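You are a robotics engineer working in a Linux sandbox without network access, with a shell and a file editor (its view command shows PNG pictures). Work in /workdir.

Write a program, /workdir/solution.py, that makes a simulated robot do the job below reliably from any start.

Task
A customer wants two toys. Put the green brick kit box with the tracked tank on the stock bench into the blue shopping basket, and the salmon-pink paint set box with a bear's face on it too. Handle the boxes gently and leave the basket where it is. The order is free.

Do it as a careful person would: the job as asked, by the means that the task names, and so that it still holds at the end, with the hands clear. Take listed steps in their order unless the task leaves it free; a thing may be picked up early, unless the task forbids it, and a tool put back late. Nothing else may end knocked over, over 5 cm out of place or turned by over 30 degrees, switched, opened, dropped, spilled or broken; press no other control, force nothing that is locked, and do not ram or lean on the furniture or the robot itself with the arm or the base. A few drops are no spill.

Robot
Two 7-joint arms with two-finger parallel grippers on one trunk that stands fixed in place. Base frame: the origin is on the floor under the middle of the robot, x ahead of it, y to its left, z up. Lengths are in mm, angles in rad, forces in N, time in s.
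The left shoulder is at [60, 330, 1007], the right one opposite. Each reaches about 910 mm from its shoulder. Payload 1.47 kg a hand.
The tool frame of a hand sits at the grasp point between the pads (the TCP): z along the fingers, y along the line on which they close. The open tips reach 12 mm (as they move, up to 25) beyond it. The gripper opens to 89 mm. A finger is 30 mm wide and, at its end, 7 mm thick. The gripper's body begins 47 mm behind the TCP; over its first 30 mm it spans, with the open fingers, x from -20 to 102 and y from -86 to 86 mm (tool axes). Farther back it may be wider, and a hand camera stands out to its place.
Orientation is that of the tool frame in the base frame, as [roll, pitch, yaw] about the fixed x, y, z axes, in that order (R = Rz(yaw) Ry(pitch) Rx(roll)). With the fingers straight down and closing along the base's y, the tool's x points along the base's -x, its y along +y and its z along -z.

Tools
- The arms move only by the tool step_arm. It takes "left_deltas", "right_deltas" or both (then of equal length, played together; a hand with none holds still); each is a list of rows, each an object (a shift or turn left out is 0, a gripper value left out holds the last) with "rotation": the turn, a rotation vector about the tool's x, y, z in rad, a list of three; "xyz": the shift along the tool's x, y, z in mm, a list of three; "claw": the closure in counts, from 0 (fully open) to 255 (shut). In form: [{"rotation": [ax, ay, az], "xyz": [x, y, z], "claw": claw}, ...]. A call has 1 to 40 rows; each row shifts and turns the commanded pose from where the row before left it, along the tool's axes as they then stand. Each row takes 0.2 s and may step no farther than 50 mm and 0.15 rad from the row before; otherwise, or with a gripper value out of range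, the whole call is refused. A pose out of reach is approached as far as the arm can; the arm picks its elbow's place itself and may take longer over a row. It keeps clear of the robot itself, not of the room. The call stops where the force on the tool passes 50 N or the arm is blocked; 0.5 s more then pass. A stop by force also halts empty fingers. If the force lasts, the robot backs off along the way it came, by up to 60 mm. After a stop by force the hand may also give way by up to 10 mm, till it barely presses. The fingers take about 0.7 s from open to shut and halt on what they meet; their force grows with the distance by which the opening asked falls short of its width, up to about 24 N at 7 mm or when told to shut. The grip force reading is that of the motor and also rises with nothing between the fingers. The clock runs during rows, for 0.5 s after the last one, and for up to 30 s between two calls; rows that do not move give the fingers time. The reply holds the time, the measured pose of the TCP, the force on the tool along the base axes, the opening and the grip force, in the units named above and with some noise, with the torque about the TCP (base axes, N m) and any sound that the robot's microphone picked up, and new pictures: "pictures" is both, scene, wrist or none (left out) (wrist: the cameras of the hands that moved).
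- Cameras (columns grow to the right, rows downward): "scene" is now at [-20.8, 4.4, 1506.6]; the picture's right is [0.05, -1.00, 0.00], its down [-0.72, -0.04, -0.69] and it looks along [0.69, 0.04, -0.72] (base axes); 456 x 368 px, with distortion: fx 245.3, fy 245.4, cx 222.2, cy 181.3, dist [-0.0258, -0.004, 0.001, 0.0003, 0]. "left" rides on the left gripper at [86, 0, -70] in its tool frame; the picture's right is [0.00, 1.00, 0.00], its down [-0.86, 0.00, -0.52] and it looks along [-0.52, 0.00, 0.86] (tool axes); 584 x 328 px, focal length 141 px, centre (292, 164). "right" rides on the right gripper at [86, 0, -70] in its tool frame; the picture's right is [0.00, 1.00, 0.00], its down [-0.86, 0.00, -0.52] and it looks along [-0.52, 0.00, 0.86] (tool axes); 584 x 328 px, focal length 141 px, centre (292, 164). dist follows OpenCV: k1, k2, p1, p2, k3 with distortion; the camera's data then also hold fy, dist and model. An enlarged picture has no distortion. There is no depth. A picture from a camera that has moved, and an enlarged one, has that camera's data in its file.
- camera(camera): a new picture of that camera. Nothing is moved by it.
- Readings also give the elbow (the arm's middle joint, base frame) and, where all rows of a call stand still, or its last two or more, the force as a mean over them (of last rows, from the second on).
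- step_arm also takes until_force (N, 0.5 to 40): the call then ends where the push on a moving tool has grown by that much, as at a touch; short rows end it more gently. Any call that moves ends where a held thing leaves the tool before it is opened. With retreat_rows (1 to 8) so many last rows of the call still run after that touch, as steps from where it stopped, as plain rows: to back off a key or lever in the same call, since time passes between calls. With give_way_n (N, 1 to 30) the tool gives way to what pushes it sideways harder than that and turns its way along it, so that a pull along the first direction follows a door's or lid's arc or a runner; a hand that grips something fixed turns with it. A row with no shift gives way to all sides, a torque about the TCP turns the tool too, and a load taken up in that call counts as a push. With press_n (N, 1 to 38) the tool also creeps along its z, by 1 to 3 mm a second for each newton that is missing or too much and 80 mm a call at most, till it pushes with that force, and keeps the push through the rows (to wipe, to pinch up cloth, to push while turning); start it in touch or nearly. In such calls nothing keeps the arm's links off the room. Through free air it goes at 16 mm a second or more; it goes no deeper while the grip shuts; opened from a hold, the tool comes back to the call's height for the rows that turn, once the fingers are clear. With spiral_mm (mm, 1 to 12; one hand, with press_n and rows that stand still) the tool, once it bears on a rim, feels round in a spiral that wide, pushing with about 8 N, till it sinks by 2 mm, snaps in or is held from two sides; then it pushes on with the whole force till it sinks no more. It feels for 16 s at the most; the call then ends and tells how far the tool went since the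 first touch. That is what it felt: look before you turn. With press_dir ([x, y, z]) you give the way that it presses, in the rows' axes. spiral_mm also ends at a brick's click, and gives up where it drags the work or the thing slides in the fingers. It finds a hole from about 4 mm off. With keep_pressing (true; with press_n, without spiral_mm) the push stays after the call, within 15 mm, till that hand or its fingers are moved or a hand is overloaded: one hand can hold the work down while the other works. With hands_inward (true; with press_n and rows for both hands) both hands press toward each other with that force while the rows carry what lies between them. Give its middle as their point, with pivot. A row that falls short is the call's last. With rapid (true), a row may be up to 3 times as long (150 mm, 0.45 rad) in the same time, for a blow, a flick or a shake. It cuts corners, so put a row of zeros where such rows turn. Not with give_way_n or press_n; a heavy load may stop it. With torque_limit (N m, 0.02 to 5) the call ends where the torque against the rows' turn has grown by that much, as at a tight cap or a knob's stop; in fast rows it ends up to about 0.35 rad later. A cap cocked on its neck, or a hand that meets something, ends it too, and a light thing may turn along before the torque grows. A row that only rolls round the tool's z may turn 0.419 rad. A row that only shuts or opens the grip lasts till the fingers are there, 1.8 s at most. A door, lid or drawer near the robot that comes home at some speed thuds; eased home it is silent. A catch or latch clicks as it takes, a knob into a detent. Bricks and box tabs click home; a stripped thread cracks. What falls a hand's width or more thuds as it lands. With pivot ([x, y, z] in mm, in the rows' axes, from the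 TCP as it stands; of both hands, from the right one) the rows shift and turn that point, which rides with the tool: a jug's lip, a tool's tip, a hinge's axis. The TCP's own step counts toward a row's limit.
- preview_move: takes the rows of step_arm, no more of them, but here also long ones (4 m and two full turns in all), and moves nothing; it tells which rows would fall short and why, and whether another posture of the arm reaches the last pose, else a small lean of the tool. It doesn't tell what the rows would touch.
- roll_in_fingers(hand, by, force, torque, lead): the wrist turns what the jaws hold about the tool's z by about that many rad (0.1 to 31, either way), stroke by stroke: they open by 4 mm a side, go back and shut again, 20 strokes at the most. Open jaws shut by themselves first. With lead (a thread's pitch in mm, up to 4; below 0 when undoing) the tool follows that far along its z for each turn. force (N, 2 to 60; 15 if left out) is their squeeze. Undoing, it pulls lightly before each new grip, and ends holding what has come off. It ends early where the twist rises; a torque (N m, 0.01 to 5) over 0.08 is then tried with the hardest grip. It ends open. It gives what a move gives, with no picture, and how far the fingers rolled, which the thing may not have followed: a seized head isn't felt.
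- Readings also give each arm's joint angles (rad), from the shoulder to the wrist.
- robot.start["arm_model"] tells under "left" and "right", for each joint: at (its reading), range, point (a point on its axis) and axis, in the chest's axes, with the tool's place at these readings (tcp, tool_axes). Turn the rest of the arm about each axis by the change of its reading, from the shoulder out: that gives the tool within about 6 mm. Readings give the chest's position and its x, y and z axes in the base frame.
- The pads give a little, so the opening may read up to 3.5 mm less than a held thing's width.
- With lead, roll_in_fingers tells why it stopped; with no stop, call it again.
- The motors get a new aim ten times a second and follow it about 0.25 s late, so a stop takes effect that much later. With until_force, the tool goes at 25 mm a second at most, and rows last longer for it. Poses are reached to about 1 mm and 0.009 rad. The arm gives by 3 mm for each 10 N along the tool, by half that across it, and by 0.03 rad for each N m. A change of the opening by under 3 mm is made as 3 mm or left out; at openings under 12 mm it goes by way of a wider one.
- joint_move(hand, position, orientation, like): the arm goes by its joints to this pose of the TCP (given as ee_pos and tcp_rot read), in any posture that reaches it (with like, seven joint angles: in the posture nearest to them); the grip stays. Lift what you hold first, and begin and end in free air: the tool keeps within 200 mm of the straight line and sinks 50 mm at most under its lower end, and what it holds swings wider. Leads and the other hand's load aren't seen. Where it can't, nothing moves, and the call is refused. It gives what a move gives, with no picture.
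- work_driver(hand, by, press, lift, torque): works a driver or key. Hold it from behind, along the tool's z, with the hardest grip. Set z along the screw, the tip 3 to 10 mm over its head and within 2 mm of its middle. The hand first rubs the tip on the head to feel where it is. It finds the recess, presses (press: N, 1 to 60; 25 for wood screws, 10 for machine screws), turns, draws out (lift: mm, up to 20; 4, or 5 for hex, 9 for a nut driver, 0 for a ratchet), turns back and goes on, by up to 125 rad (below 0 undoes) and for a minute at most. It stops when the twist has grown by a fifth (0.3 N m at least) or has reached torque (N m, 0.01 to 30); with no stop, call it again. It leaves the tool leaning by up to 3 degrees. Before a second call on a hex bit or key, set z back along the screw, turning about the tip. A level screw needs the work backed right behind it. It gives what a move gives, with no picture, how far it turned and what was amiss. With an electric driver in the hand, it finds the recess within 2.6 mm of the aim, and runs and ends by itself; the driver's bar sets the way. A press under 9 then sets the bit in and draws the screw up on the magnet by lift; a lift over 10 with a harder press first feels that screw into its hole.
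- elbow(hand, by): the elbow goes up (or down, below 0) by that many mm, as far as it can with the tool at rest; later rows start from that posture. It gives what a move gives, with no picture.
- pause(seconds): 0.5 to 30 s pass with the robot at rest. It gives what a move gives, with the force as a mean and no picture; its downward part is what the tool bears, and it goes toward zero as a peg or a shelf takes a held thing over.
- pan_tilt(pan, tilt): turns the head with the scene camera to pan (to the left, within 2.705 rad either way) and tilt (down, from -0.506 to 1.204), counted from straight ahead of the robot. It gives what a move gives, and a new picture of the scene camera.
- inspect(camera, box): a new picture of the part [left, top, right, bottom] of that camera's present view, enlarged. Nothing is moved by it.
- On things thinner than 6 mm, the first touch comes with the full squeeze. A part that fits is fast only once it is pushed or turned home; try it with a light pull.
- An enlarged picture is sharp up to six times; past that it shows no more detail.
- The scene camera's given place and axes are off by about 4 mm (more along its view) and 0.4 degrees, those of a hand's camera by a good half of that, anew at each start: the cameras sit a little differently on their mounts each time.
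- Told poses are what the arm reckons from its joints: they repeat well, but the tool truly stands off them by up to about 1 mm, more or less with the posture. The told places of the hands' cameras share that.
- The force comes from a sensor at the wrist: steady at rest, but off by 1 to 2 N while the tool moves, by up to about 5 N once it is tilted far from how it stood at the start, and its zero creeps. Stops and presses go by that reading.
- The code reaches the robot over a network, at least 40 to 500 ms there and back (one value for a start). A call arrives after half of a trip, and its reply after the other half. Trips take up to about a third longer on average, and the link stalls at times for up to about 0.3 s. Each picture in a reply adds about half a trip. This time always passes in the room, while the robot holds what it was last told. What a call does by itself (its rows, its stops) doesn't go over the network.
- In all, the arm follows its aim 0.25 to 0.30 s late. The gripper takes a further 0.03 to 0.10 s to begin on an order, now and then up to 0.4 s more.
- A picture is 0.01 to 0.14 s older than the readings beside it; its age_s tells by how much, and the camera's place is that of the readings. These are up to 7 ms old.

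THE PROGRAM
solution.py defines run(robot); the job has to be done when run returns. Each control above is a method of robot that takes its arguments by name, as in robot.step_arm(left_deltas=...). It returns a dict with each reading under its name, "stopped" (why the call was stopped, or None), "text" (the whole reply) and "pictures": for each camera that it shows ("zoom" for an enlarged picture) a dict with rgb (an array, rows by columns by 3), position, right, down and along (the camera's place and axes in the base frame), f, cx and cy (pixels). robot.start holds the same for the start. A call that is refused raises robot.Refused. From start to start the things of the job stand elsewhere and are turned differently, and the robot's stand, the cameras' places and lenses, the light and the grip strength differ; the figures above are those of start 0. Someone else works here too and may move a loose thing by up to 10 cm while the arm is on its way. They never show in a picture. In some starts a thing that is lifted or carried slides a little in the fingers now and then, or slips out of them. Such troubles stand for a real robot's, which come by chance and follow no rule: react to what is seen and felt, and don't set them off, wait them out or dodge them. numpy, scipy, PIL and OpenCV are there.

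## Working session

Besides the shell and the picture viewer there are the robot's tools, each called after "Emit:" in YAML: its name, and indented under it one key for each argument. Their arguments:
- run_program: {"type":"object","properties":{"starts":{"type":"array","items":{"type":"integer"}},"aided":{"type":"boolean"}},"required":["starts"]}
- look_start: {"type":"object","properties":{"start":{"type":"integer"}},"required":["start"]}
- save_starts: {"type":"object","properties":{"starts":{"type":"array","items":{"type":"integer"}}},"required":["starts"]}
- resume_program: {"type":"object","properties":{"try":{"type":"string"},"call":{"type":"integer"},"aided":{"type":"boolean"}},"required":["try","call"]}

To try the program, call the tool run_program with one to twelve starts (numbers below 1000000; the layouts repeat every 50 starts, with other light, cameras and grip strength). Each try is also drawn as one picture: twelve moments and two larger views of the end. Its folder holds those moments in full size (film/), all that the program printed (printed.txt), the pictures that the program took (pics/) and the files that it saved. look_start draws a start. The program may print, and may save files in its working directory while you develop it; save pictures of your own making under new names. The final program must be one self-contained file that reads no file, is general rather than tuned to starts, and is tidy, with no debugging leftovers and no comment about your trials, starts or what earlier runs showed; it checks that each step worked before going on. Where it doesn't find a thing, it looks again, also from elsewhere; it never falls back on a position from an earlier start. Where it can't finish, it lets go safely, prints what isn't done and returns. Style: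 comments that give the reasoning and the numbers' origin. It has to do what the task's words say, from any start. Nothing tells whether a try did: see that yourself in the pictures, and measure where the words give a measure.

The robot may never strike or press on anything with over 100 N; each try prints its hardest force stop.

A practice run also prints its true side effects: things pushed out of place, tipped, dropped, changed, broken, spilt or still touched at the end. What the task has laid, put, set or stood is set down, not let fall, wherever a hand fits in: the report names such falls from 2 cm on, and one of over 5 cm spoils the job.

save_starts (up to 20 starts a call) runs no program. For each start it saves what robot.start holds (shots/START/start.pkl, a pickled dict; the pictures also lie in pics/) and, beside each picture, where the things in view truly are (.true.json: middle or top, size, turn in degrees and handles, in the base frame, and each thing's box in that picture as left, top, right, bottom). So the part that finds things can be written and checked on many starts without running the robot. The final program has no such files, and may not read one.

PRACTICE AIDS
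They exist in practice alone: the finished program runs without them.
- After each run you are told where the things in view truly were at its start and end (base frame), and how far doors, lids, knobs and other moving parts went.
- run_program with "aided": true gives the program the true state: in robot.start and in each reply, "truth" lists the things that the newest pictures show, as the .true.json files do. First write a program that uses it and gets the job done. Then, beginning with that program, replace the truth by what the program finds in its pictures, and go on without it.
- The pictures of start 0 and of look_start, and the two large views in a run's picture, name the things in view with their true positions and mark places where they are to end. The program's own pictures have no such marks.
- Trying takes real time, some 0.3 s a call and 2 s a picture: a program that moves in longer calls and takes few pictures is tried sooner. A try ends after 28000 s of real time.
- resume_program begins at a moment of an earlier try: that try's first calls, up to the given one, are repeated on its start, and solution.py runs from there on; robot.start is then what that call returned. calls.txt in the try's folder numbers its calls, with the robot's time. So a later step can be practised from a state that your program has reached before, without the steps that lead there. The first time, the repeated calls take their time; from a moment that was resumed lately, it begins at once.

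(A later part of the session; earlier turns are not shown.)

```bash
cd /workdir && cat dev/p_raise.py dev/p_job.py
```

```text
# ---------------------------------------------------------------------------
# Planning for a box that has fallen flat
#
# Lying, it is too wide for the gripper. So the open fingers push it along the
# bench until its outer front corner juts over the edge. There the hand takes
# that corner from the side and swings the box up.
# ---------------------------------------------------------------------------
CORNER_INSET = np.array([18., 20.])     # from the corner to the TCP: the pads lie wholly on the box
# The hand at the edge is turned so far toward the bench that its body stays in front of
# it, and dips so far that its camera stays above it.
SIDE_YAW, SIDE_DIP = .17, .12
PUSHER = np.array([-15., 0., -10.])     # in the tool frame: where the fingers' flanks meet a box's top edge
# Stances: the hand may tilt, and stand aside from the push, which acts anywhere between the two fingers.
PUSH_TILTS, PUSH_ASIDE = np.repeat(np.radians([0, 20, 35, 50]), 3), np.tile([0., -36., 36.], 4)
# The fingers come down 20 behind the box, push it through its stations, and go straight up.
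PUSH_DETOUR = np.array([[20, 20, 20] + [0] * 7, [0] * 10, [200, 100] + [0] * 6 + [100, 200]])
PUSH_LIMIT = 45.                        # dearer plans would shove other goods about


def as_slab(box):
    """A lying box as a low upright one, whose x and y lie along the bench."""
    return Box(box.toy, box.size[[0, 2, 1]], upright(*box.middle[:2], BENCH_Z, box.pose.yaw))


def corner_grips(size, poses, hand):
    """For poses of a slab: how far it is turned outward, its sides ahead and across, and where to grip it."""
    side = np.sign(SHOULDER[hand][1])
    quarters = np.round(poses.yaw / (np.pi / 2)).astype(int)
    yaw = poses.yaw - quarters * np.pi / 2
    sides = np.stack([size[quarters % 2], size[1 - quarters % 2]], -1)
    corner = (sides / 2 - CORNER_INSET) * [-1, side]
    place = poses.p + (yawed(yaw)[..., :2] @ corner[..., None])[..., 0] + size[2] / 2 * UP
    return side * yaw, sides, Pose(place, yawed(side * SIDE_YAW) @ turn([side * (SIDE_DIP - np.pi / 2), 0, 0]) @ FLIP)


def raising_costs(size, poses, hand, edge):
    """What it costs to raise a slab from these poses."""
    outward, sides, tool = corner_grips(size, poses, hand)
    # The lower finger's linkage, 22 to each side, has to pass in front of the edge, while the
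    # box's middle stays well behind it. Folded to less than 228, the arm meets its own mount.
    cost = gap_cost(2 * (edge - 22 - tool.p[..., 0])) + gap_cost(poses.p[..., 0] - edge - 22)
    cost += .5 * gap_cost((arm_span(tool, hand) - 220) / 2)
    # A box that stands lower than 190 would take the hand down between the wall and the other box.
    cost += 20 * (sides[..., 1] < 190)
    # Turned outward by more than 0.5 rad, the box would be in the way of the hand's camera.
    return cost + gap_cost(100 * (.54 - outward)) / 2 + gap_cost(100 * (outward + .4)) / 2


def swing_up(slab, hand, obstacles):
    """The box as it will stand, the tool's pose at the lying box, and its poses from there up."""
    outward, (length, height), grip = corner_grips(slab.size, slab.pose, hand)
    side, size = np.sign(SHOULDER[hand][1]), np.array([length, slab.size[2], height])
    hold = Pose(np.array([CORNER_INSET[0] - length / 2, 0, height - CORNER_INSET[1]]), pointing(0., SIDE_YAW - outward))
    # On its way up the box also slides back onto the bench, as far as there is room.
    ends = upright(slab.pose.p[0] + np.array([70., 35., 0.]), slab.pose.p[1], BENCH_Z, np.full(3, side * outward))
    end = ends[np.argmax(np.minimum(clearance(ends.place(box_points(size, (5, 2, 4))), obstacles), 30))]
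    share = np.linspace(0, 1, 9)[:, None]
    R = end.R @ turn((1 - share) * [side * (SIDE_DIP - np.pi / 2), 0, 0])
    poses = on_bench(size, slab.pose.p + share ** 2 * (end.p - slab.pose.p), R)
    # It hovers by as much as the grip may be shallower than meant.
    return Box(slab.toy, size, end), grip, poses.shifted((4 + 14 * np.sin(share * np.pi / 2)) * UP) @ hold


def pushes(size, lengths):
    """Pushes that a slab follows: its poses on the way, the fingers' places on it for each stance, and the effort."""
    face, drift, lever, length = (grid.ravel() for grid in np.meshgrid(
        np.arange(4), [-.3, -.15, 0, .15, .3], np.linspace(-1, 1, 7), lengths))
    depth, breadth = size[face % 2] / 2, size[1 - face % 2] / 2
    # The push may point 0.3 rad off square without slipping. It turns the slab by its
    # lever about the middle, against the friction at the ends.
    room = breadth - 55         # the fingers stand 48 to each side, and both have to be on the face
    offset = lever * room
    swing = (offset - depth * np.tan(drift)) / depth ** 2 * length
    swings = swing[:, None] * STATIONS
    chords = length[:, None] * STATIONS * np.sinc(swings / 2 / np.pi)
    heading = (face * np.pi / 2 + drift)[:, None] + swings / 2
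    ways = upright(-chords * np.cos(heading), -chords * np.sin(heading), 0., swings)
    across = np.clip(offset + PUSH_ASIDE[:, None], -room, room).T
    faces = upright(0., 0., np.full(len(face), size[2]), face * np.pi / 2)
    fingers = faces[:, None] @ upright(depth[:, None], across, 0., 0 * across)
    efforts = 5 + length / 100 + 3 * np.abs(drift) + 2 * np.abs(swing)
    gentle = np.abs(swing) < .8
    return ways[gentle], fingers[gentle], efforts[gentle]


def push_costs(slab, ways, fingers, hand, obstacles, clutter):
    """The cost of each way of the slab in its best stance, and the tool's poses for it."""
    outline = box_points(slab.size, (5, 5, 2))
    gaps = clearance(ways.place(outline), obstacles)
    costs = .3 * gap_cost(gaps[:, 1:].min(1) + np.maximum(14 - gaps[:, 0], 0))
    # Small things on the bench are in the way by the area that the slab or the fingers would sweep.
    swept = beyond_outline(ways[:, 1:].inverse().place(clutter), slab.size[:2] / 2 + 5) < 0
    costs += .5 * swept.any(1).sum(1)
    stations = ways[:, None, [0, 0, 0, 1, 2, 3, 4, 5, 5, 5]]
    contact = stations @ fingers[:, :, None] @ upright(*PUSH_DETOUR, np.zeros(10))
    under_fingers = beyond_outline(contact[:, :, 2].inverse().place(clutter) - [10, 0, 0], [25, 55]) < 0
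    R = pointing(0., PUSH_TILTS)
    tool = contact @ Pose(-R @ PUSHER, R)[:, None]
    spheres = hand_spheres(FULL_OPENING)
    gap = np.minimum(clearance(tool.place(spheres[:, :3]), obstacles, spheres[:, 3]),
                     clearance(forearm_points(tool, hand), obstacles, 55.))
    stances = (reach_cost(tool, hand) + .5 * gap_cost(gap) + twist_cost(tool.p, tool.yaw, hand)).max(-1)
    stances += .15 * under_fingers.sum(-1) + PUSH_TILTS + np.abs(PUSH_ASIDE) / 18
    return costs + stances.min(1), tool[np.arange(len(stances)), stances.argmin(1)]


def best_push(slab, hand, obstacles, edge, clutter):
    """The first of up to two pushes after which a slab can be raised, as the tool's poses, and the whole cost."""
    ways, fingers, efforts = pushes(slab.size, [15, 30, 50, 80, 120, 180])
    firsts = [(0., slab.pose, None)]
    for chosen in batches(np.arange(len(ways)), 50):
        moved = slab.pose @ ways[chosen]
        costs, tools = push_costs(slab, moved, fingers[chosen], hand, obstacles, clutter)
        costs += efforts[chosen] + gap_cost(moved.p[:, -1, 0] - edge - 22)
        firsts += [(costs[k], moved[k, -1], tools[k]) for k in np.flatnonzero(np.isfinite(costs))]
    ways, fingers, efforts = pushes(slab.size, np.arange(10, 560, 8))
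    best = None, PUSH_LIMIT
    for cost, start, path in sorted(firsts, key=lambda first: first[0]):
        totals = cost + efforts + raising_costs(slab.size, start @ ways[:, -1], hand, edge)
        chosen = np.argsort(totals)[:min(60, (totals < best[1]).sum())]
        if len(chosen):
            costs, tools = push_costs(slab, start @ ways[chosen], fingers[chosen], hand, obstacles, clutter)
            costs += totals[chosen]
            if costs.min() < best[1]:
                best = tools[costs.argmin()] if path is None else path, costs.min()
    return best


# ---------------------------------------------------------------------------
# Moving
# ---------------------------------------------------------------------------
PAD_CORNERS = np.array([[-15., 0., 18.], [15., 0., 18.]])      # in the tool frame, at a box's width
CLEAR_Z = RIM_Z + 90.       # with the TCP this high, the whole hand passes over everything
PARK_JOINTS = [-.6, -.6, 0, 1.9, 0, 1.4, -.6]       # elbow up, all joints far from their stops


class Trouble(Exception):
    """A step didn't work; the bench has to be looked over anew."""


class Impasse(Trouble):
    """There is no step to take, unless a new look shows things differently."""


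def rows_through(start, path, step, swing):
    """step_arm's rows for straight moves through the poses of a path."""
    rows, at = [], start
    for goal in path:
        rotvec = Rotation.from_matrix(at.R.T @ goal.R).as_rotvec()
        count = int(max(np.linalg.norm(goal.p - at.p) / step, np.linalg.norm(rotvec) / swing)) + 1
        for k in range(count):
            axes = at.R @ turn(rotvec * k / count)
            rows.append({"xyz": ((goal.p - at.p) @ axes / count).tolist(), "rotation": (rotvec / count).tolist()})
        at = goal
    return rows


def glide(start, goal, hand, count=6):
    """Tool poses from start to goal that turn the way round on which the last joint has no stop."""
    def split(tool):
        back = -tool.R[:, 2]
        lean = np.cross(UP, back) / np.sinc(np.arccos(np.clip(back[2], -1, 1)) / np.pi)
        level = Pose(tool.p, turn(-lean) @ tool.R)
        outward = np.arctan2(*(tool.p - SHOULDER[hand])[1::-1])
        return np.concatenate([tool.p, lean, [outward + wrap(level.yaw - outward)]])

    x = np.linspace(split(start), split(goal), count + 1)[1:]
    return Pose(x[:, :3], turn(x[:, 3:6]) @ yawed(x[:, 6]) @ FLIP)


def viewpoint(target, hand):
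    """A pose from which the hand's camera looks down on a place, as steeply as the reach allows."""
    toward = (target - SHOULDER[hand]) * [1, 1, 0]
    # The camera sits 86 ahead of the TCP and looks 31 degrees back from the fingers.
    tool = Pose(np.append(target[:2], RIM_Z + 200), pointing(np.arctan2(toward[1], toward[0]), .7))
    return drawn_in(tool.shifted(-50 * unit(toward)), hand)


class Body:
    """The robot, with its latest readings."""

    def __init__(self, robot):
        self.robot, self.now = robot, robot.start
        # At the start all three cameras see the bare bench.
        self.wood = {name: View(picture).wood for name, picture in robot.start["pictures"].items()}

    def tool(self, hand):
        R = Rotation.from_euler("xyz", self.now[hand + "_tcp_rot"]).as_matrix()
        return Pose(np.array(self.now[hand + "_ee_pos"], float), R)

    def look(self, camera):
        return View(self.robot.camera(camera=camera)["pictures"][camera], self.wood.get(camera))

    def look_with_head(self, pan=0., tilt=.75):
        self.now = self.robot.pan_tilt(pan=pan, tilt=tilt)
        return View(self.now["pictures"]["scene"], self.wood.get("scene"))

    def look_from_above(self, place, hand=None):
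        hand = hand or nearer_hand(place)
        self.park(OTHER_HAND[hand])
        self.travel(hand, viewpoint(place, hand))
        return self.look(hand)

    def move(self, hand, path, step=40., swing=.12, **options):
        """Follows the path; tells whether the tool got to its end."""
        for rows in batches(rows_through(self.tool(hand), path, step, swing), 40):
            self.now = self.robot.step_arm(**{hand + "_deltas": rows}, **options)
            if self.now["stopped"]:
                return False
        return np.linalg.norm(self.tool(hand).p - path[-1].p) < 6

    def reaches(self, hand, path):
        """Whether the arm could follow the path; nothing moves."""
        rows = rows_through(self.tool(hand), path, 1000., np.pi)
        return "fall short" not in self.robot.preview_move(**{hand + "_deltas": rows})["text"]

    def fingers(self, hand, opening):
        claw = round(255 * max(1 - opening / FULL_OPENING, 0))
        self.now = self.robot.step_arm(**{hand + "_deltas": [{"claw": claw}]})

    def load(self, hand):
        return -self.now[hand + "_wrist_force"][2]

    def grips(self, hand, box):
        return abs(self.now[hand + "_grip_width"] - box.size[1]) < 6

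    def travel(self, hand, goal):
        """Takes the empty hand to a pose, over the top of everything; open, for shut fingers block its camera."""
        if self.now[hand + "_grip_width"] < FULL_OPENING - 3:
            self.fingers(hand, FULL_OPENING)
        start = self.tool(hand)
        rise = max(CLEAR_Z - goal.p[2], 0) * UP
        over = drawn_in(goal.shifted(rise), hand)
        return self.move(hand, [drawn_in(pose, hand) for pose in glide(start, over, hand)] + [goal])

    def withdraw(self, hand):
        """Takes the fingers off whatever is between them, the way they came, and up."""
        start = self.tool(hand)
        if start.p[2] < CLEAR_Z - 10:
            off = drawn_in(backed_off(start, 60.), hand)
            self.move(hand, [off], step=15.)
            self.move(hand, [drawn_in(off.shifted(max(CLEAR_Z - off.p[2], 0) * UP), hand)])

    def park(self, hand):
        """Takes the hand out to the side, where the head sees past it."""
        goal = Pose(np.array([330., np.copysign(520., SHOULDER[hand][1]), 1270.]), pointing(0., .4))
        if np.linalg.norm(self.tool(hand).p - goal.p) < 10:
            return
        self.withdraw(hand)
        if self.tool(hand).p[2] < CLEAR_Z + 60:
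            self.travel(hand, goal)
        try:
            self.now = self.robot.joint_move(hand=hand, position=goal.p.tolist(), like=PARK_JOINTS,
                                             orientation=Rotation.from_matrix(goal.R).as_euler("xyz").tolist())
        except self.robot.Refused:
            self.travel(hand, goal)

    def park_both(self):
        for hand in SHOULDER:
            self.park(hand)


# ---------------------------------------------------------------------------
# The job
# ---------------------------------------------------------------------------
TOYS = (BRICK_KIT, PAINT_SET)       # the long box first: it has the fewer places in the basket
ROUNDS = 16                         # steps with one toy before it is given up
LOOKOUTS = np.array([[x, y, BENCH_Z] for y in (-350., 350.) for x in (400., 800.)])


def apart(box, other):
    """How far a box's corners are from those of the other; a half turn makes no difference."""
    return np.linalg.norm(box.corners[:, None] - other.corners, axis=-1).min(1).max()


class Job:
    def __init__(self, robot):
        self.body = Body(robot)
        self.basket = None
        self.boxes = {}
        self.rounds_left = dict.fromkeys(TOYS, ROUNDS)

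    def run(self):
        """Looks, takes one step with the next toy, and looks again, till both are seen in the basket."""
        while True:
            self.survey()
            toy = self.next_toy()
            if toy is None:
                break
            self.rounds_left[toy] -= 1
            try:
                self.advance(toy)
            except Trouble as trouble:
                print("Looking again:", trouble)
                if isinstance(trouble, Impasse):
                    self.rounds_left[toy] -= ROUNDS // 3
        self.body.park_both()
        for toy in self.missing():
            print(f"Not done: the {toy.name} is not in the basket.")

    def advance(self, toy):
        if toy not in self.boxes:
            raise Impasse(f"the {toy.name if self.basket else 'basket'} isn't in sight")
        if self.boxes[toy].stands:
            self.deliver(toy)
        else:
            self.stand_up(toy)

    def next_toy(self):
        return next((toy for toy in self.missing() if self.rounds_left[toy] > 0), None)

    def missing(self):
        return [toy for toy in TOYS if toy not in self.boxes or not self.basket.holds(self.boxes[toy])]

    def others(self, toy):
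        return [box for box in self.boxes.values() if box.toy is not toy]

    def survey(self):
        """Finds the basket and the boxes anew: with the head, then from above the basket and the next box."""
        body = self.body
        hand = "right" if self.next_toy() is BRICK_KIT else "left"
        self.boxes = {}
        for pan in (0., .5, -.5):
            body.park_both()
            views = [body.look_with_head(pan)]
            self.basket = find_basket(views[0])
            if self.basket:
                views.append(body.look_from_above(self.basket.pose.p, hand))
                self.basket = find_basket(views[1])
            if self.basket:
                break
        else:
            return
        self.find(TOYS, views)
        toy = self.next_toy()
        if toy in self.boxes:
            self.find([toy], views + [body.look_from_above(self.boxes[toy].middle)])
        if toy and toy not in self.boxes:
            self.find([toy], views + [body.look_from_above(place) for place in LOOKOUTS])

    def find(self, toys, views):
        found = {**self.boxes, **{toy: find_box(views, toy, self.basket) for toy in toys}}
        self.boxes = {toy: box for toy, box in found.items() if box}

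    def stand_up(self, toy):
        """One step toward standing a fallen box up: a push toward the bench's edge, or raising it there."""
        box, obstacles = self.boxes[toy], [replace(self.basket, solid=True)] + self.others(toy)
        if abs(box.pose.R[2, 1]) < np.cos(.14):
            raise Impasse(f"the {toy.name} rests on something that a push would drag along")
        slab, hand = as_slab(box), nearer_hand(box.middle)
        # From over the bench, so that the cupboard's wooden front isn't taken for its top.
        view = self.body.look_from_above(np.array([430., box.middle[1], BENCH_Z]))
        edge, clutter = bench_around(view, box)
        path, cost = best_push(slab, hand, obstacles, edge, clutter)
        if raising_costs(slab.size, slab.pose, hand, edge) < cost:
            self.swing(hand, *swing_up(slab, hand, obstacles))
        elif path is not None:
            self.push(hand, path)
        else:
            raise Impasse(f"the {toy.name} lies where it can't be stood up")

    def push(self, hand, path):
        body = self.body
        if not body.travel(hand, path[0]):
            raise Trouble("the hand didn't get over the fallen box")
        if not body.move(hand, [path[2]], until_force=4):
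            # The fingers reach 30 down the box's side, so they can also push from just above a flat thing.
            early = body.tool(hand).p[2] - path.p[2, 2]
            if early > 15:
                raise Impasse("the fingers don't get down behind the fallen box")
            path = path.shifted((early + 5) * UP)
            body.move(hand, [path[2]])
        slid = body.move(hand, list(path[3:-2]), until_force=8)      # a box slides at 2 N
        body.move(hand, [body.tool(hand).shifted(path.p[-1] - path.p[-3])], until_force=8)
        if not slid:
            raise Trouble("the fallen box doesn't slide")

    def swing(self, hand, box, grip, path):
        body = self.body
        aside = grip.shifted(-65 * grip.R[:, 2])
        above = aside.shifted((RIM_Z - BENCH_Z) * UP)
        if not (body.travel(hand, above) and body.reaches(hand, [aside, grip, *path])):
            raise Impasse("the hand doesn't reach the fallen box's corner")
        if not body.move(hand, [aside, grip], until_force=4):
            raise Impasse("the fingers don't get round the fallen box's corner")
        body.fingers(hand, 0.)
        raised = body.grips(hand, box) and body.move(hand, list(path), step=15., swing=.06)
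        if raised:
            body.move(hand, [path[-1].shifted(-35 * UP)], until_force=6)
        elif body.grips(hand, box):
            body.move(hand, [*path[path.p[:, 2] < body.tool(hand).p[2]][::-1], grip], step=15., swing=.06)
        body.fingers(hand, FULL_OPENING)
        if not raised:
            raise Trouble("the fallen box didn't come up")

    def deliver(self, toy):
        plan = self.approach(toy)
        pick = plan.pick
        carry = Carry(self.body, pick, replace(self.boxes[toy], pose=pick.pose), self.basket)
        try:
            carry.lift()
            carry.cross(plan.pose, plan.shape)
            self.check_basket(pick.hand)
            carry.set_down(plan.pose, plan.shape)
        except Trouble:
            carry.put_back()
            raise
        self.boxes[toy] = replace(carry.box, pose=plan.pose)

    def approach(self, toy):
        """Brings the open fingers astride the box; returns the plan for it."""
        body = self.body
        for _ in range(4):
            box = self.boxes[toy]
            plan = best_plan(box, self.basket, self.others(toy))
            if plan is None:
                raise Impasse(f"the {toy.name} can't be brought into the basket from where it is")
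            hand, grip = plan.pick.hand, plan.pick.pose @ plan.pick.hold
            body.park(OTHER_HAND[hand])
            if not body.travel(hand, drawn_in(backed_off(grip, 110.), hand)):
                raise Trouble("the hand didn't get over the box")
            # From here the hand's camera tells the box's place to about 3 mm.
            views = [body.look(hand)]
            seen, _ = refit_box(views, box, self.basket, 25., .2)
            if agreement(views, seen, self.basket) < IN_SIGHT:
                raise Trouble(f"the {toy.name} is no longer where it was")
            self.boxes[toy] = seen
            if apart(seen, box) < 5:
                break
        else:
            raise Trouble(f"the {toy.name} doesn't stay in one place")
        if abs(wrap(2 * (plan.pick.pose.yaw - box.pose.yaw))) < .1:
            body.fingers(hand, box.size[1] + PICK_GAP)
        if not (body.move(hand, [drawn_in(backed_off(grip, 65.), hand)]) and body.move(hand, [grip], until_force=4)):
            raise Trouble("the fingers met something on their way down")
        views = [body.look(hand)]
        if agreement(views, box, self.basket) < IN_SIGHT:
            raise Trouble(f"the {toy.name} is not between the fingers")
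        return plan

    def check_basket(self, hand):
        points = np.concatenate([handle_points(self.body.look(camera)) for camera in ("scene", hand)])
        _, here = fit_handles(points, self.basket.pose, 10., .03)
        _, elsewhere = fit_handles(points, self.basket.pose, 110., .6)
        if elsewhere > 1.2 * here:
            raise Trouble("the basket has been moved")


class Carry:
    """One box on its way in one hand."""

    def __init__(self, body, pick, box, basket):
        self.body, self.pick, self.hand, self.basket = body, pick, pick.hand, basket
        self.box, self.hold = box, pick.hold
        self.first_sight = None
        self.has_crossed = False

    def held(self):
        return replace(self.box, pose=self.body.tool(self.hand) @ self.hold.inverse())

    def column(self, spot, shape):
        return column(self.box.size, spot[None], SHAPES[[shape]], self.hand)[0, 0]

    def stations_below(self, way):
        return 1 + np.searchsorted(way.p[1:-1, 2], self.held().pose.p[2])

    def follow(self, poses, **options):
        """Takes the box through these poses; tells whether it got to the last."""
        arrived = self.body.move(self.hand, list(poses @ self.hold), **options)
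        if not self.body.grips(self.hand, self.box):
            raise Trouble(f"the {self.box.toy.name} slipped out")
        return arrived

    def check_grip(self):
        """Sees how the box has slid in the fingers since they shut on it; under 6 mm is the fit's own noise."""
        tool = self.body.tool(self.hand)
        seen = refit_held(self.body.look(self.hand), self.held(), tool, self.basket)
        sight = seen.pose.inverse() @ tool
        if self.first_sight is None:
            self.first_sight = sight
        hold = sight @ self.first_sight.inverse() @ self.pick.hold
        if apart(replace(seen, pose=tool @ hold.inverse()), self.held()) > 6:
            self.hold = hold

    def lift(self):
        """Grips the box, feels its weight 15 mm up, and takes it to the top of its column."""
        body, hand, toy = self.body, self.hand, self.box.toy
        unloaded = body.load(hand)
        body.fingers(hand, 0.)
        if not body.grips(hand, self.box):
            body.fingers(hand, FULL_OPENING)
            raise Trouble(f"the fingers missed the {toy.name}")
        self.check_grip()
        way = self.column(self.pick.pose, self.pick.shape)
        self.follow(way[:1].shifted(15 * UP), step=8.)
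        # The reading may be 1 N off, so a third of the weight tells.
        if body.load(hand) - unloaded < toy.weight / 3 or not self.follow(way[1:], step=25.):
            raise Trouble(f"the {toy.name} didn't come up")
        self.check_grip()
        # The pads begin 25 or more down the box. With under 15 left, one more slide would lose it.
        if self.box.size[2] - self.hold.place(PAD_CORNERS)[:, 2].min() < 15:
            raise Trouble(f"the {toy.name} has slid to the fingers' ends")

    def cross(self, spot, shape):
        """Takes the box to the top of a spot's column, with its lowest corner above the rim."""
        self.has_crossed = True
        top = self.column(spot, shape)[-1]
        poses = glide(self.body.tool(self.hand), top @ self.hold, self.hand) @ self.hold.inverse()
        if not self.follow(resting(self.box.size, poses.p, CARRY_Z, poses.R), step=30., swing=.08):
            raise Trouble(f"the {self.box.toy.name} didn't get over its place")
        self.check_grip()

    def set_down(self, spot, shape):
        """Lowers the box till it is felt to stand, and lets go; if it doesn't stand, it goes up again."""
        way = self.column(spot, shape)[np.r_[0, :len(STATIONS)]]
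        way.p[0, 2] -= 40       # a station under the floor, so that it is the touch that ends the move
        early = np.inf
        for _ in range(3):
            self.follow(way[:self.stations_below(way)][::-1], until_force=5)
            before, early = early, self.held().corners[:, 2].min() - spot.p[2]
            # An early touch may be one of the sloping wall; from there another push goes on down.
            if early < 8 or early > before - 3:
                break
        # A box that has slid on the way down stands early, by 35 mm at the most: the pads' depth.
        if not self.body.now["stopped"] or early > 35:
            self.follow(way[self.stations_below(way):], step=25.)
            raise Trouble(f"the {self.box.toy.name} didn't come to stand")
        self.let_go()

    def let_go(self):
        self.body.fingers(self.hand, self.box.size[1] + RELEASE_GAP)
        self.body.withdraw(self.hand)

    def put_back(self):
        """After trouble: a box that is still held goes back to where it stood, or else straight down."""
        body, hand = self.body, self.hand
        try:
            if body.grips(hand, self.box):
                if self.has_crossed:
                    self.cross(self.pick.pose, self.pick.shape)
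                self.set_down(self.pick.pose, self.pick.shape)
        except Trouble:
            if body.grips(hand, self.box):
                height = self.held().corners[:, 2].min() - BENCH_Z
                body.move(hand, [body.tool(hand).shifted(-(height + 40) * UP)], until_force=5)
                self.let_go()
        body.withdraw(hand)


def run(robot):
    Job(robot).run()
```

```bash
cd /workdir && cat dev/p_see.py; cat runs/047_start43/printed.txt; cat runs/047_start45/printed.txt; ls runs/047_start43 runs/047_start43/film; cat dev/mk.sh dev/x_lay.py dev/p_debug.py
```

```text
# ---------------------------------------------------------------------------
# Seeing
#
# There is no depth, but the sizes are known. Each pixel is a ray with a colour,
# and a thing's pose is the one in which its model covers the rays of its own
# colour and none that show the bench behind it.
# ---------------------------------------------------------------------------
WORK_AREA = np.array([[260., -680.], [1060., 580.]])     # opposite corners of the bench top in reach
WOOD = np.array([.28, -.52])        # log(R/G) and log(B/G) of the bench, without a colour cast
GRIPPER_ROW = 272                   # a hand camera sees the gripper's body from this row down
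IN_SIGHT = .35                      # agreement: a box in view gives .5 to 1, the bench below 0
HANDLE_Z, HANDLE_HALF, HANDLE_CORNER = BENCH_Z + 222., np.array([219.5, 149.5]), 30.


def ramp(x, zero, one):
    return np.clip((x - zero) / (one - zero), 0, 1)


def within(points, area, margin=0.):
    return ((points[..., :2] > area[0] - margin) & (points[..., :2] < area[1] + margin)).all(-1)


class View:
    """A picture as a bundle of rays, each with the share of each colour that it sees.

    Colours are told by their ratios, which shade doesn't change, and relative to the
    bench's wood as this camera sees it, which takes out the cast.
    """

    def __init__(self, picture, wood=None):
        rgb = cv2.GaussianBlur(picture["rgb"].astype(np.float32), (0, 0), .6)
        rows, columns = np.indices(rgb.shape[:2]) + .5
        fx, fy = picture["f"], picture.get("fy", picture["f"])
        lens = np.array([[fx, 0, picture["cx"]], [0, fy, picture["cy"]], [0, 0, 1]])
        flat = cv2.undistortPoints(np.dstack([columns, rows]).reshape(-1, 1, 2), lens, picture.get("dist"))
        self.origin = np.asarray(picture["position"], float)
        self.rays = unit(flat[:, 0] @ [picture["right"], picture["down"]] + picture["along"])

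        log, bright, strongest = np.log(rgb + 4), rgb.mean(-1), rgb.max(-1)
        ratios = log[..., [0, 2]] - log[..., [1]]
        self.wood = wood or self.measure_wood(ratios.reshape(-1, 2), bright.ravel())
        red, blue = np.moveaxis(ratios - self.wood[0] + WOOD, -1, 0)
        # In glare the red channel clips first; on salmon and on wood its ratio then lacks about .15.
        red = red + .15 * ramp(rgb[..., 0], 245, 253) * ramp(red, .04, .12)
        # Measured (red, blue): green top (-.6, -.55), salmon top (.45, -.28), handles (.1, -1.1),
        # basket (.1, 1.3), white (.04, -.1), floor (-.02, -.25). The ramps lie between these.
        lit = ramp(strongest, 20, 35)
        salmon = ramp(red + blue, -.1, .04) * ramp(red, .18, .28) * ramp(blue, -.02, -.12) * ramp(strongest, 50, 80)
        green = ramp(red, -.08, -.22) * ramp(blue, -.08, -.22) * lit
        pale = ramp(red, .18, .12) * ramp(np.abs(blue + .14), .24, .16) * (1 - green)
        white = pale * ramp(bright / self.wood[1], .85, 1.1)
        colours = {
            "green": green,
            # Wood seen through the basket's mesh blurs to specks of salmon.
            "salmon": cv2.morphologyEx(salmon, cv2.MORPH_OPEN, np.ones((3, 3))),
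            "yellow": ramp(red + blue, -.38, -.58) * ramp(np.abs(red - .1), .2, .12) * ramp(bright, 50, 90),
            "blue": ramp(blue, .1, .4) * ramp(red, -.3, -.15),
            "wood": ramp(np.hypot(red - WOOD[0], (blue - WOOD[1]) / 1.3), .17, .09) * lit,
            "white": white,
            "floor": pale * ramp(bright / self.wood[1], .8, .65) * ramp(strongest, 35, 55),
            "dark": ramp(strongest, 55, 35),
        }
        # The robot's own parts tell nothing: its gripper, and what is white in front of the bench.
        on_hand = "dist" not in picture
        short = self.at_height(BENCH_Z)[:, 0].reshape(rows.shape) < WORK_AREA[0, 0]
        hidden = on_hand & (rows > GRIPPER_ROW) | short & (white > .1)
        self.colours = {name: np.where(hidden, name == "dark", share).ravel() for name, share in colours.items()}

    def measure_wood(self, ratios, bright):
        """The ratios and the brightness that prevail on the bench top."""
        on_bench = within(self.at_height(BENCH_Z), WORK_AREA, -60.) & (bright > 70)
        wood = WOOD, 130.
        for radius in (.28, .15, .08):
            alike = on_bench & (np.linalg.norm(ratios - wood[0], axis=-1) < radius)
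            if alike.sum() > 1000:
                wood = np.median(ratios[alike], 0), np.median(bright[alike])
        return wood

    def at_height(self, z, chosen=slice(None)):
        """Where the rays come down to z; far away for those that don't."""
        rays = self.rays[chosen]
        return self.origin + rays * ((z - self.origin[2]) / np.minimum(rays[:, 2], -1e-3))[:, None]

    def covered_by(self, box, margin=0.):
        grown = box.pose.shifted(-margin * box.pose.R[:, 2])
        return np.isfinite(meeting(box.size + 2 * margin, grown[None], self.origin, self.rays)[0][0])


def some(chosen, count):
    """The indices of up to count of the chosen."""
    return np.random.default_rng(0).permutation(np.flatnonzero(chosen))[:count]


def scattered(middle, spread, count):
    return middle + np.random.default_rng(0).uniform(-1, 1, (count, len(spread))) * spread


def best_of(score, guesses, margin):
    """The parameters with the highest score, and that score, bred from the best of the guesses."""
    guesses = guesses[np.argsort(-score(guesses))[:40]]
    bounds = np.stack([guesses.min(0) - margin, guesses.max(0) + margin], 1)
    found = differential_evolution(lambda x: -score(x.T), bounds, strategy="randtobest1bin", init=guesses, seed=0,
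                                   maxiter=10 * len(bounds), tol=0, recombination=.9, polish=False,
                                   vectorized=True, updating="deferred")
    return found.x, -found.fun


def meeting(size, poses, origin, rays):
    """For each pose of a box and each ray: how far along it the box begins, and whether with its top."""
    start = np.float32(np.einsum("ni,nik->kn", origin - poses.p, poses.R) - (UP * size / 2)[:, None])
    pace = 1 / (np.float32(poses.R.transpose(2, 0, 1)) @ np.float32(rays.T) + 1e-9)
    middle, half = pace * -start[..., None], np.abs(pace) * np.float32(size / 2)[:, None, None]
    planes = middle - half
    enter, leave = planes.max(0), (middle + half).min(0)
    return np.where(leave > np.maximum(enter, 0), enter, np.inf), enter == planes[2]


def basket_depth(basket, origin, rays):
    """How far along each ray the basket's wall or floor is; 0 for rays that miss it."""
    depths = (np.linspace(RIM_Z, FLOOR_Z, 29) - origin[2]) / np.minimum(rays[:, 2:], -1e-3)
    beyond = basket.beyond_wall(origin + rays[:, None] * depths[..., None])
    met = (np.abs(beyond - 5) < 18) | (np.sign(beyond) != np.sign(beyond[:, :1]))
    met[:, -1] |= beyond[:, -1] < 0
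    return np.where(met.any(1), depths[np.arange(len(rays)), met.argmax(1)], 0)


class Evidence:
    """What some rays of a view say for and against a toy's box covering them, in pixels."""

    def __init__(self, view, toy, basket, chosen, count=3000):
        taken = some(chosen, count)
        seen = {name: share[taken] for name, share in view.colours.items()}
        self.origin, self.rays = view.origin, view.rays[taken]
        self.pixels = chosen.sum() / max(len(taken), 1)
        # Labels and glare are white and the fingers dark. The sides bear pictures in all
        # colours (the tank is partly yellow), while the top is plain.
        own = seen[toy.colour]
        behind = seen["wood"] + seen["blue"] + seen["yellow"] * (toy is not BRICK_KIT)
        rest = np.clip(1 - own - behind - seen["white"] - seen["dark"], 0, 1)
        self.on_side = own + .4 * seen["white"] + .2 * rest - behind - .5 * seen["floor"]
        self.on_top = self.on_side - .9 * rest
        # The basket speaks against a box only where the box would be in front of it.
        self.depth = np.full(len(taken), 1e4)
        of_basket = seen["blue"] + seen["yellow"] > .3
        self.depth[of_basket] = basket_depth(basket, self.origin, self.rays[of_basket])

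    def score(self, size, poses):
        scores = []
        for k in range(0, len(poses.p), 50):
            depth, top = meeting(size, poses[k:k + 50], self.origin, self.rays)
            scores.append(np.where(depth < self.depth, np.where(top, self.on_top, self.on_side), 0).sum(1))
        return np.concatenate(scores) * self.pixels


def plausibility(evidence, size, poses, basket):
    """The evidence for each pose of a box, less 40 pixels for each mm that it would cut into the basket's wall."""
    points = poses.place(box_points(size, (4, 2, 3)))
    beyond = np.where(points[..., 2] < RIM_Z, basket.beyond_wall(points), 0)
    cut = np.minimum(beyond.max(-1), -beyond.min(-1))
    return sum(e.score(size, poses) for e in evidence) - 40 * np.maximum(cut - 8, 0)


def agreement(views, box, basket):
    """How well the views show the box: the share of its own colour and its labels, less that of wood."""
    own, white, wood, count = 0, 0, 0, 0
    for view in views:
        seen = {name: share[view.covered_by(box)] for name, share in view.colours.items()}
        own, white, wood = own + seen[box.toy.colour].sum(), white + seen["white"].sum(), wood + seen["wood"].sum()
        count += np.clip(1 - seen["dark"] - seen["blue"], 0, 1).sum()
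    # White alone proves nothing, but the label on a box's back is up to three times its coloured border.
    return (own + min(white, 3 * own) - wood) / max(count, 300)


def on_bench(size, xy, R):
    """Poses of a box that is turned by R and lies on the bench with its middle over xy."""
    return resting(size, xy[..., :2] - R[..., :2, 2] * size[2] / 2, BENCH_Z, R)


def refit_box(views, box, basket, shift, swing, roll=0.):
    """The box at its best place, yaw and sideways roll near the given ones, and its score."""
    evidence = [Evidence(view, box.toy, basket, view.covered_by(box, shift + 20)) for view in views]

    def poses(x):
        R = yawed(x[:, 2]) @ box.pose.R @ turn(x[:, 3:] * [1, 0, 0])
        return on_bench(box.size, box.middle[:2] + x[:, :2], R)

    spread = np.array([shift, shift, swing, roll])
    x, score = best_of(lambda x: plausibility(evidence, box.size, poses(x), basket),
                       scattered(0, spread, 800 if roll else 400), spread / 2)
    return replace(box, pose=poses(x[None])[0]), score


def best_attitude(views, toy, place, basket):
    """The toy's box near a place: upright, on end, flat or leaning, whichever fits best."""
    size, fits = np.array(toy.size), []
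    # An unlikely attitude has to fit clearly better; a free roll too, as it gains up to 6 % by chance.
    for size, R, roll, weight in ((size, np.eye(3), 0., 1.), (size[::-1], np.eye(3), 0., .93), (size, FLAT, 0., .93),
                                  (size, np.eye(3), 1.4, .86), (size[::-1], np.eye(3), 1.4, .86)):
        rough, _ = refit_box(views, Box(toy, size, on_bench(size, place, R)), basket, 110., np.pi / 2, roll)
        fit, score = refit_box(views, rough, basket, 25., .2, roll / 7)
        fits.append((weight * score, fit))
    return max(fits, key=lambda fit: fit[0])[1]


def find_box(views, toy, basket):
    """The toy's box, anywhere on the bench or in the basket; None if the views don't show it."""
    size, rng = np.array(toy.size), np.random.default_rng(0)
    places, evidence = [], []
    for view in views:
        over_bench = within(view.at_height(BENCH_Z + 100), WORK_AREA, 100.)
        own = some(over_bench & (view.colours[toy.colour] > .5), 600)
        places.append(view.at_height(BENCH_Z + rng.uniform(40, 200, len(own)), own))
        evidence.append(Evidence(view, toy, basket, over_bench, 6000))
    places = np.concatenate(places)
    places = places[within(places, WORK_AREA)]
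    yaws = yawed(rng.uniform(0, np.pi, len(places)))
    found = []
    if len(places):
        poses = (on_bench(size, places, R) for R in (yaws, yaws @ FLAT))
        scores = np.max([sum(e.score(size, pose) for e in evidence) for pose in poses], 0)
    # Goods on the shelves have these colours too, so the best few places are tried.
    while len(places) and len(found) < 6:
        best = places[scores.argmax()]
        box = best_attitude(views, toy, best, basket)
        found.append((agreement(views, box, basket), box))
        if found[-1][0] > .5:
            break
        far = np.linalg.norm((places - best)[:, :2], axis=1) > 170
        places, scores = places[far], scores[far]
    return max(found + [(IN_SIGHT, None)], key=lambda fit: fit[0])[1]


def refit_held(view, box, tool, basket):
    """The box in the hand, where it can only slide and turn in the plane of the pads."""
    evidence = Evidence(view, box.toy, basket, view.covered_by(box, 25.), 4000)
    grip = box.pose.local(tool.p)

    def poses(x):
        R = turn(x[:, 3:] @ [[0, 1, 0], [0, 0, 1]])
        return box.pose @ Pose(grip + x[:, :3] - R @ grip, R)

    def score(x):
        # The brick kit's ends are out of the picture, so of equal fits the least slide is taken.
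        share = evidence.score(box.size, poses(x)) / evidence.pixels / len(evidence.rays)
        return share - .006 * np.abs(x / [30, 30, 60, .6, .3]).sum(1)

    # The shift and the turn across the pads only take up the error of the camera's mount.
    spread = np.array([8, 3, 25, .3, .02])
    x, _ = best_of(score, scattered([0, 0, -15, 0, 0], spread, 600), spread)
    return replace(box, pose=poses(x[None] * [1, 0, 1, 1, 0])[0])


def handle_points(view):
    """The yellow that a view shows at the handles' height, one point to each 4 mm square."""
    points = view.at_height(HANDLE_Z, view.colours["yellow"] > .5)[:, :2]
    return 4 * np.unique(np.round(points[within(points, WORK_AREA, 200.)] / 4), axis=0)


def fit_handles(points, guess, shift, swing):
    """The basket near a guess whose folded handles pass through most of the points, and how many."""
    middle, spread = np.append(guess.p[:2], guess.yaw), np.array([shift, shift, swing])
    points = points[some(np.linalg.norm(points - middle[:2], axis=1) < 420, 2000)]

    def score(x):
        local = (points - x[:, None, :2]) @ yawed(x[:, 2])[:, :2, :2]
        return (1 / (1 + (beyond_outline(local, HANDLE_HALF, HANDLE_CORNER) / 12) ** 2)).sum(1)

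    (x, y, yaw), count = best_of(score, scattered(middle, spread, 600), spread / 4)
    return Basket(upright(x, y, FLOOR_Z, yaw)), count


def find_basket(view):
    """The basket, anywhere on the bench; None if the view doesn't show it."""
    # Taken at this height, the mean of the blue is within 100 of the basket's middle.
    blue = view.at_height(BENCH_Z + 80, view.colours["blue"] > .9)
    blue = blue[within(blue, WORK_AREA)]
    if len(blue) < 500:
        return None
    points = handle_points(view)
    rough, _ = max((fit_handles(points, upright(*blue.mean(0), yaw), 130., .35)
                    for yaw in np.radians(np.arange(0, 180, 30))), key=lambda fit: fit[1])
    basket, count = fit_handles(points, rough.pose, 25., .08)
    return basket if count > 60 else None       # seen whole, the handles give 160 and more


def bench_around(view, box):
    """How far ahead the bench's front edge is, and what lies on it near a box, a point to each 10 mm square."""
    points, wood = view.at_height(BENCH_Z), view.colours["wood"]
    near = within(points, box.middle[1] * np.array([0, 1]) + [[100., -400.], [1000., 400.]])
    near &= ~view.covered_by(box, 15.)
    # The edge has wood in the 30 mm behind it and none in the 30 mm before it.
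    counts, places = np.histogram(points[near, 0], np.arange(100., 520.), weights=wood[near])
    edge = places[30 + np.correlate(counts, np.repeat([-2., 1.], 30)).argmax()]
    things = near & (wood + view.colours["dark"] < .1) & (points[:, 0] > edge + 15)
    return edge, 10 * np.unique(np.round(points[things] / 10), axis=0)
Looking again: the brick kit box slipped out
Looking again: the paint set box slipped out
Looking again: the paint set box slipped out
Looking again: the paint set box can't be brought into the basket from where it is
Looking again: the paint set box can't be brought into the basket from where it is
Looking again: the paint set box can't be brought into the basket from where it is
Not done: the paint set box is not in the basket.
Looking again: the paint set box slipped out
Looking again: the paint set box slipped out
Looking again: the paint set box can't be brought into the basket from where it is
Looking again: the paint set box can't be brought into the basket from where it is
Looking again: the paint set box can't be brought into the basket from where it is
Not done: the paint set box is not in the basket.
runs/047_start43:
calls.txt
film
film.png
pics
printed.txt
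solution.py

runs/047_start43/film:
00_0s.png
01_13s.png
02_56s.png
03_71s.png
04_114s.png
05_131s.png
06_154s.png
07_199s.png
08_243s.png
09_282s.png
10_325s.png
11_361s.png
#!/bin/sh
cd /workdir
if [ "$1" = final ]; then cat dev/p_geom.py dev/p_see.py dev/p_plan.py dev/p_raise.py dev/p_job.py > solution.py
else cat dev/p_geom.py dev/p_see.py dev/p_plan.py dev/p_raise.py dev/p_job.py dev/p_debug.py $1 > solution.py; fi
python3 -c "import solution" && wc -l solution.py; rm -rf __pycache__

# practice only: lay a box flat against the basket's side, then run the job
_job_run = _run
def _run(robot):
    job = Job(robot); body = job.body
    job.survey()
    toy = BRICK_KIT if int(round(TRUTH['brick kit box']['centre'][0])) not in _PAINT else PAINT_SET
    side = -1 if toy is BRICK_KIT else 1
    k = job.basket.pose; yaw = wrap(2 * k.yaw) / 2
    for _ in range(5):
        try:
            plan = job.approach(toy); pick = plan.pick; hand = pick.hand
            c = Carry(body, pick, replace(job.boxes[toy], pose=pick.pose), job.basket)
            c.lift()
            R = yawed(yaw); foot = np.append(k.p[:2], BENCH_Z) + R @ [10, side * 250, 0]
            spot = Pose(foot, R)
            c.cross(spot, 0)
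            c.follow(spot.shifted(12 * UP)[None], step=25.)
            a = np.linspace(0, .9, 7)[1:]
            Rs = R @ turn(np.outer(a, [-side, 0, 0]))
            c.follow(resting(c.box.size, foot + np.outer(a / .9, R @ [0, -side * 88, 0]), BENCH_Z + 6, Rs), step=20., swing=.08)
            body.fingers(hand, FULL_OPENING)
            t = body.tool(hand); up = t.R[:, 1] * 0 + Rs[-1][:, 2]
            body.move(hand, [t.shifted(60 * up), t.shifted(60 * up + 120 * UP)])
            break
        except Trouble as t:
            print('Looking again (staging)', t); job.survey()
    print('DROP staged')
    robot.start = dict(body.now, pictures=robot.start['pictures'])
    _job_run(robot)
_PAINT = {788, 560}


# ---- development instrumentation (not part of the final program) ----
import pickle, time, traceback
np.set_printoptions(precision=1, suppress=True)
LOG, TRUTH = [], {}
class Spy:
    def __init__(s, robot):
        s.r, s.start, s.Refused = robot, robot.start, robot.Refused
        s.now = robot.start; s.n = 0
        s.note('start', {}, robot.start)
    def note(s, name, kw, r):
        import sys as _s
        f = _s._getframe(2); st = []
        while f and len(st) < 5:
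            st.append(f.f_code.co_name); f = f.f_back
        tag = '<'.join(x for x in st if x not in ('move', 'run', 'follow', 'look', 'deliver', '<module>', '<listcomp>'))
        for t in r.get('truth', []): TRUTH[t['name']] = t
        if 'clock' in r and 'left_ee_pos' in r: s.now = r
        if r.get('pictures'):
            LOG.append(dict(tag=tag, n=s.n, pictures=r['pictures'], truth=dict(TRUTH), seen=[t['name'] for t in r.get('truth', [])],
                            now={k: v for k, v in s.now.items() if k not in ('pictures', 'truth', 'arm_model')}))
        hands = [h for h in SHOULDER if (h + '_deltas' in kw or kw.get('hand') == h) and name != 'preview_move']
        for h in hands:
            print(f"{s.n:3d} {r['clock']:6.1f} {h[0]} {tag[:26]:26s}", np.round(r[h+'_ee_pos']).astype(int).tolist(), 'F', r[h+'_wrist_force'], 'w', r[h+'_grip_width'], r[h+'_finger_force'],
                  'el', np.round(r[h+'_elbow']).astype(int).tolist(), 'q7 %.1f' % r[h+'_joint angles'][6], r['stopped'] or '', *[l for l in r['text'].split('\n') if 'sound' in l or 'short' in l])
        if 'truth' in r and r.get('pictures') and name != 'start':
            print('        truth', [(t['name'][:5], t['centre'], t['yaw'], t['tilt']) for t in r['truth'] if 'kit' in t['name'] or 'shopping' in t['name']])
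    def __getattr__(s, name):
        def call(**kw):
            r = getattr(s.r, name)(**kw); s.n += 1
            s.note(name, kw, r); return r
        return call
def _d(b): return 'None' if b is None else f"{b.middle if isinstance(b, Box) else b.pose.p} yaw {np.degrees(b.pose.yaw):.1f} tilt {np.degrees(np.arccos(np.clip(b.pose.R[2,2],-1,1))):.0f}" + (f" h{b.size[2]:.0f}" if isinstance(b, Box) else '')
def _wrap(owner, name, after):
    fn = owner[name] if isinstance(owner, dict) else getattr(owner, name)
    def w(*a, **k):
        r = fn(*a, **k); after(r, *a); return r
    if isinstance(owner, dict): owner[name] = w
    else: setattr(owner, name, w)
_wrap(Job, 'survey', lambda r, j: print('SURVEY basket', _d(j.basket), *['| ' + t.colour + ' ' + _d(b) for t, b in j.boxes.items()]))
_wrap(globals(), 'agreement', lambda r, v, b, k: r > .2 and print(f'        agree {r:.2f} {b.toy.colour} {len(v)}v', _d(b)))
_wrap(globals(), 'fit_handles', lambda r, p, g, *a: a[1] != .35 and print(f'        handles {r[1]:.0f}/{len(p)}', _d(r[0])))
_wrap(globals(), 'best_plan', lambda p, box, k, o: p and print('PLAN', box.toy.colour, p.pick.hand, 'cost %.1f/%.1f' % (p.pick.cost, p.cost), 'tilt', np.degrees(np.arccos(-p.pick.hold.R[2, 2])).round(), p.pick.hold.p.round(), 'askew', wrap(2 * (p.pick.pose.yaw - box.pose.yaw)).round(2) / 2, (SHAPES[[p.pick.shape, p.shape]] * [57.3, 57.3, 1]).round().tolist(), (k.pose.inverse() @ p.pose).p.round()[:2], np.degrees((k.pose.inverse() @ p.pose).yaw).round()))
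_wrap(Carry, 'check_grip', lambda r, c: print('        grip slid', c.hold.p - c.pick.hold.p, 'turn %.1f' % np.degrees(Rotation.from_matrix(c.hold.R @ c.pick.hold.R.T).as_rotvec()[1]), 'low %.0f' % c.held().corners[:, 2].min(), _d(c.held())))
_wrap(globals(), 'best_push', lambda r, slab, hand, o, edge, cl: print('PLAN push', _d(slab), 'edge %.0f' % edge, 'now %.1f' % raising_costs(slab.size, slab.pose, hand, edge), 'push %.1f' % r[1], r[0] and (r[0].p[2], r[0].p[-3], np.degrees([r[0][0].yaw, r[0][-1].yaw, np.arccos(min(1, -r[0].R[0, 2, 2]))]))))
_run = run
def run(robot):
    try:
        _run(Spy(robot))
    except Exception:
        traceback.print_exc(file=__import__('sys').stdout)
    finally:
        pickle.dump(LOG, open('log2.pkl', 'wb'))
        print('\n' * 3 + ' ' * 3000)
```

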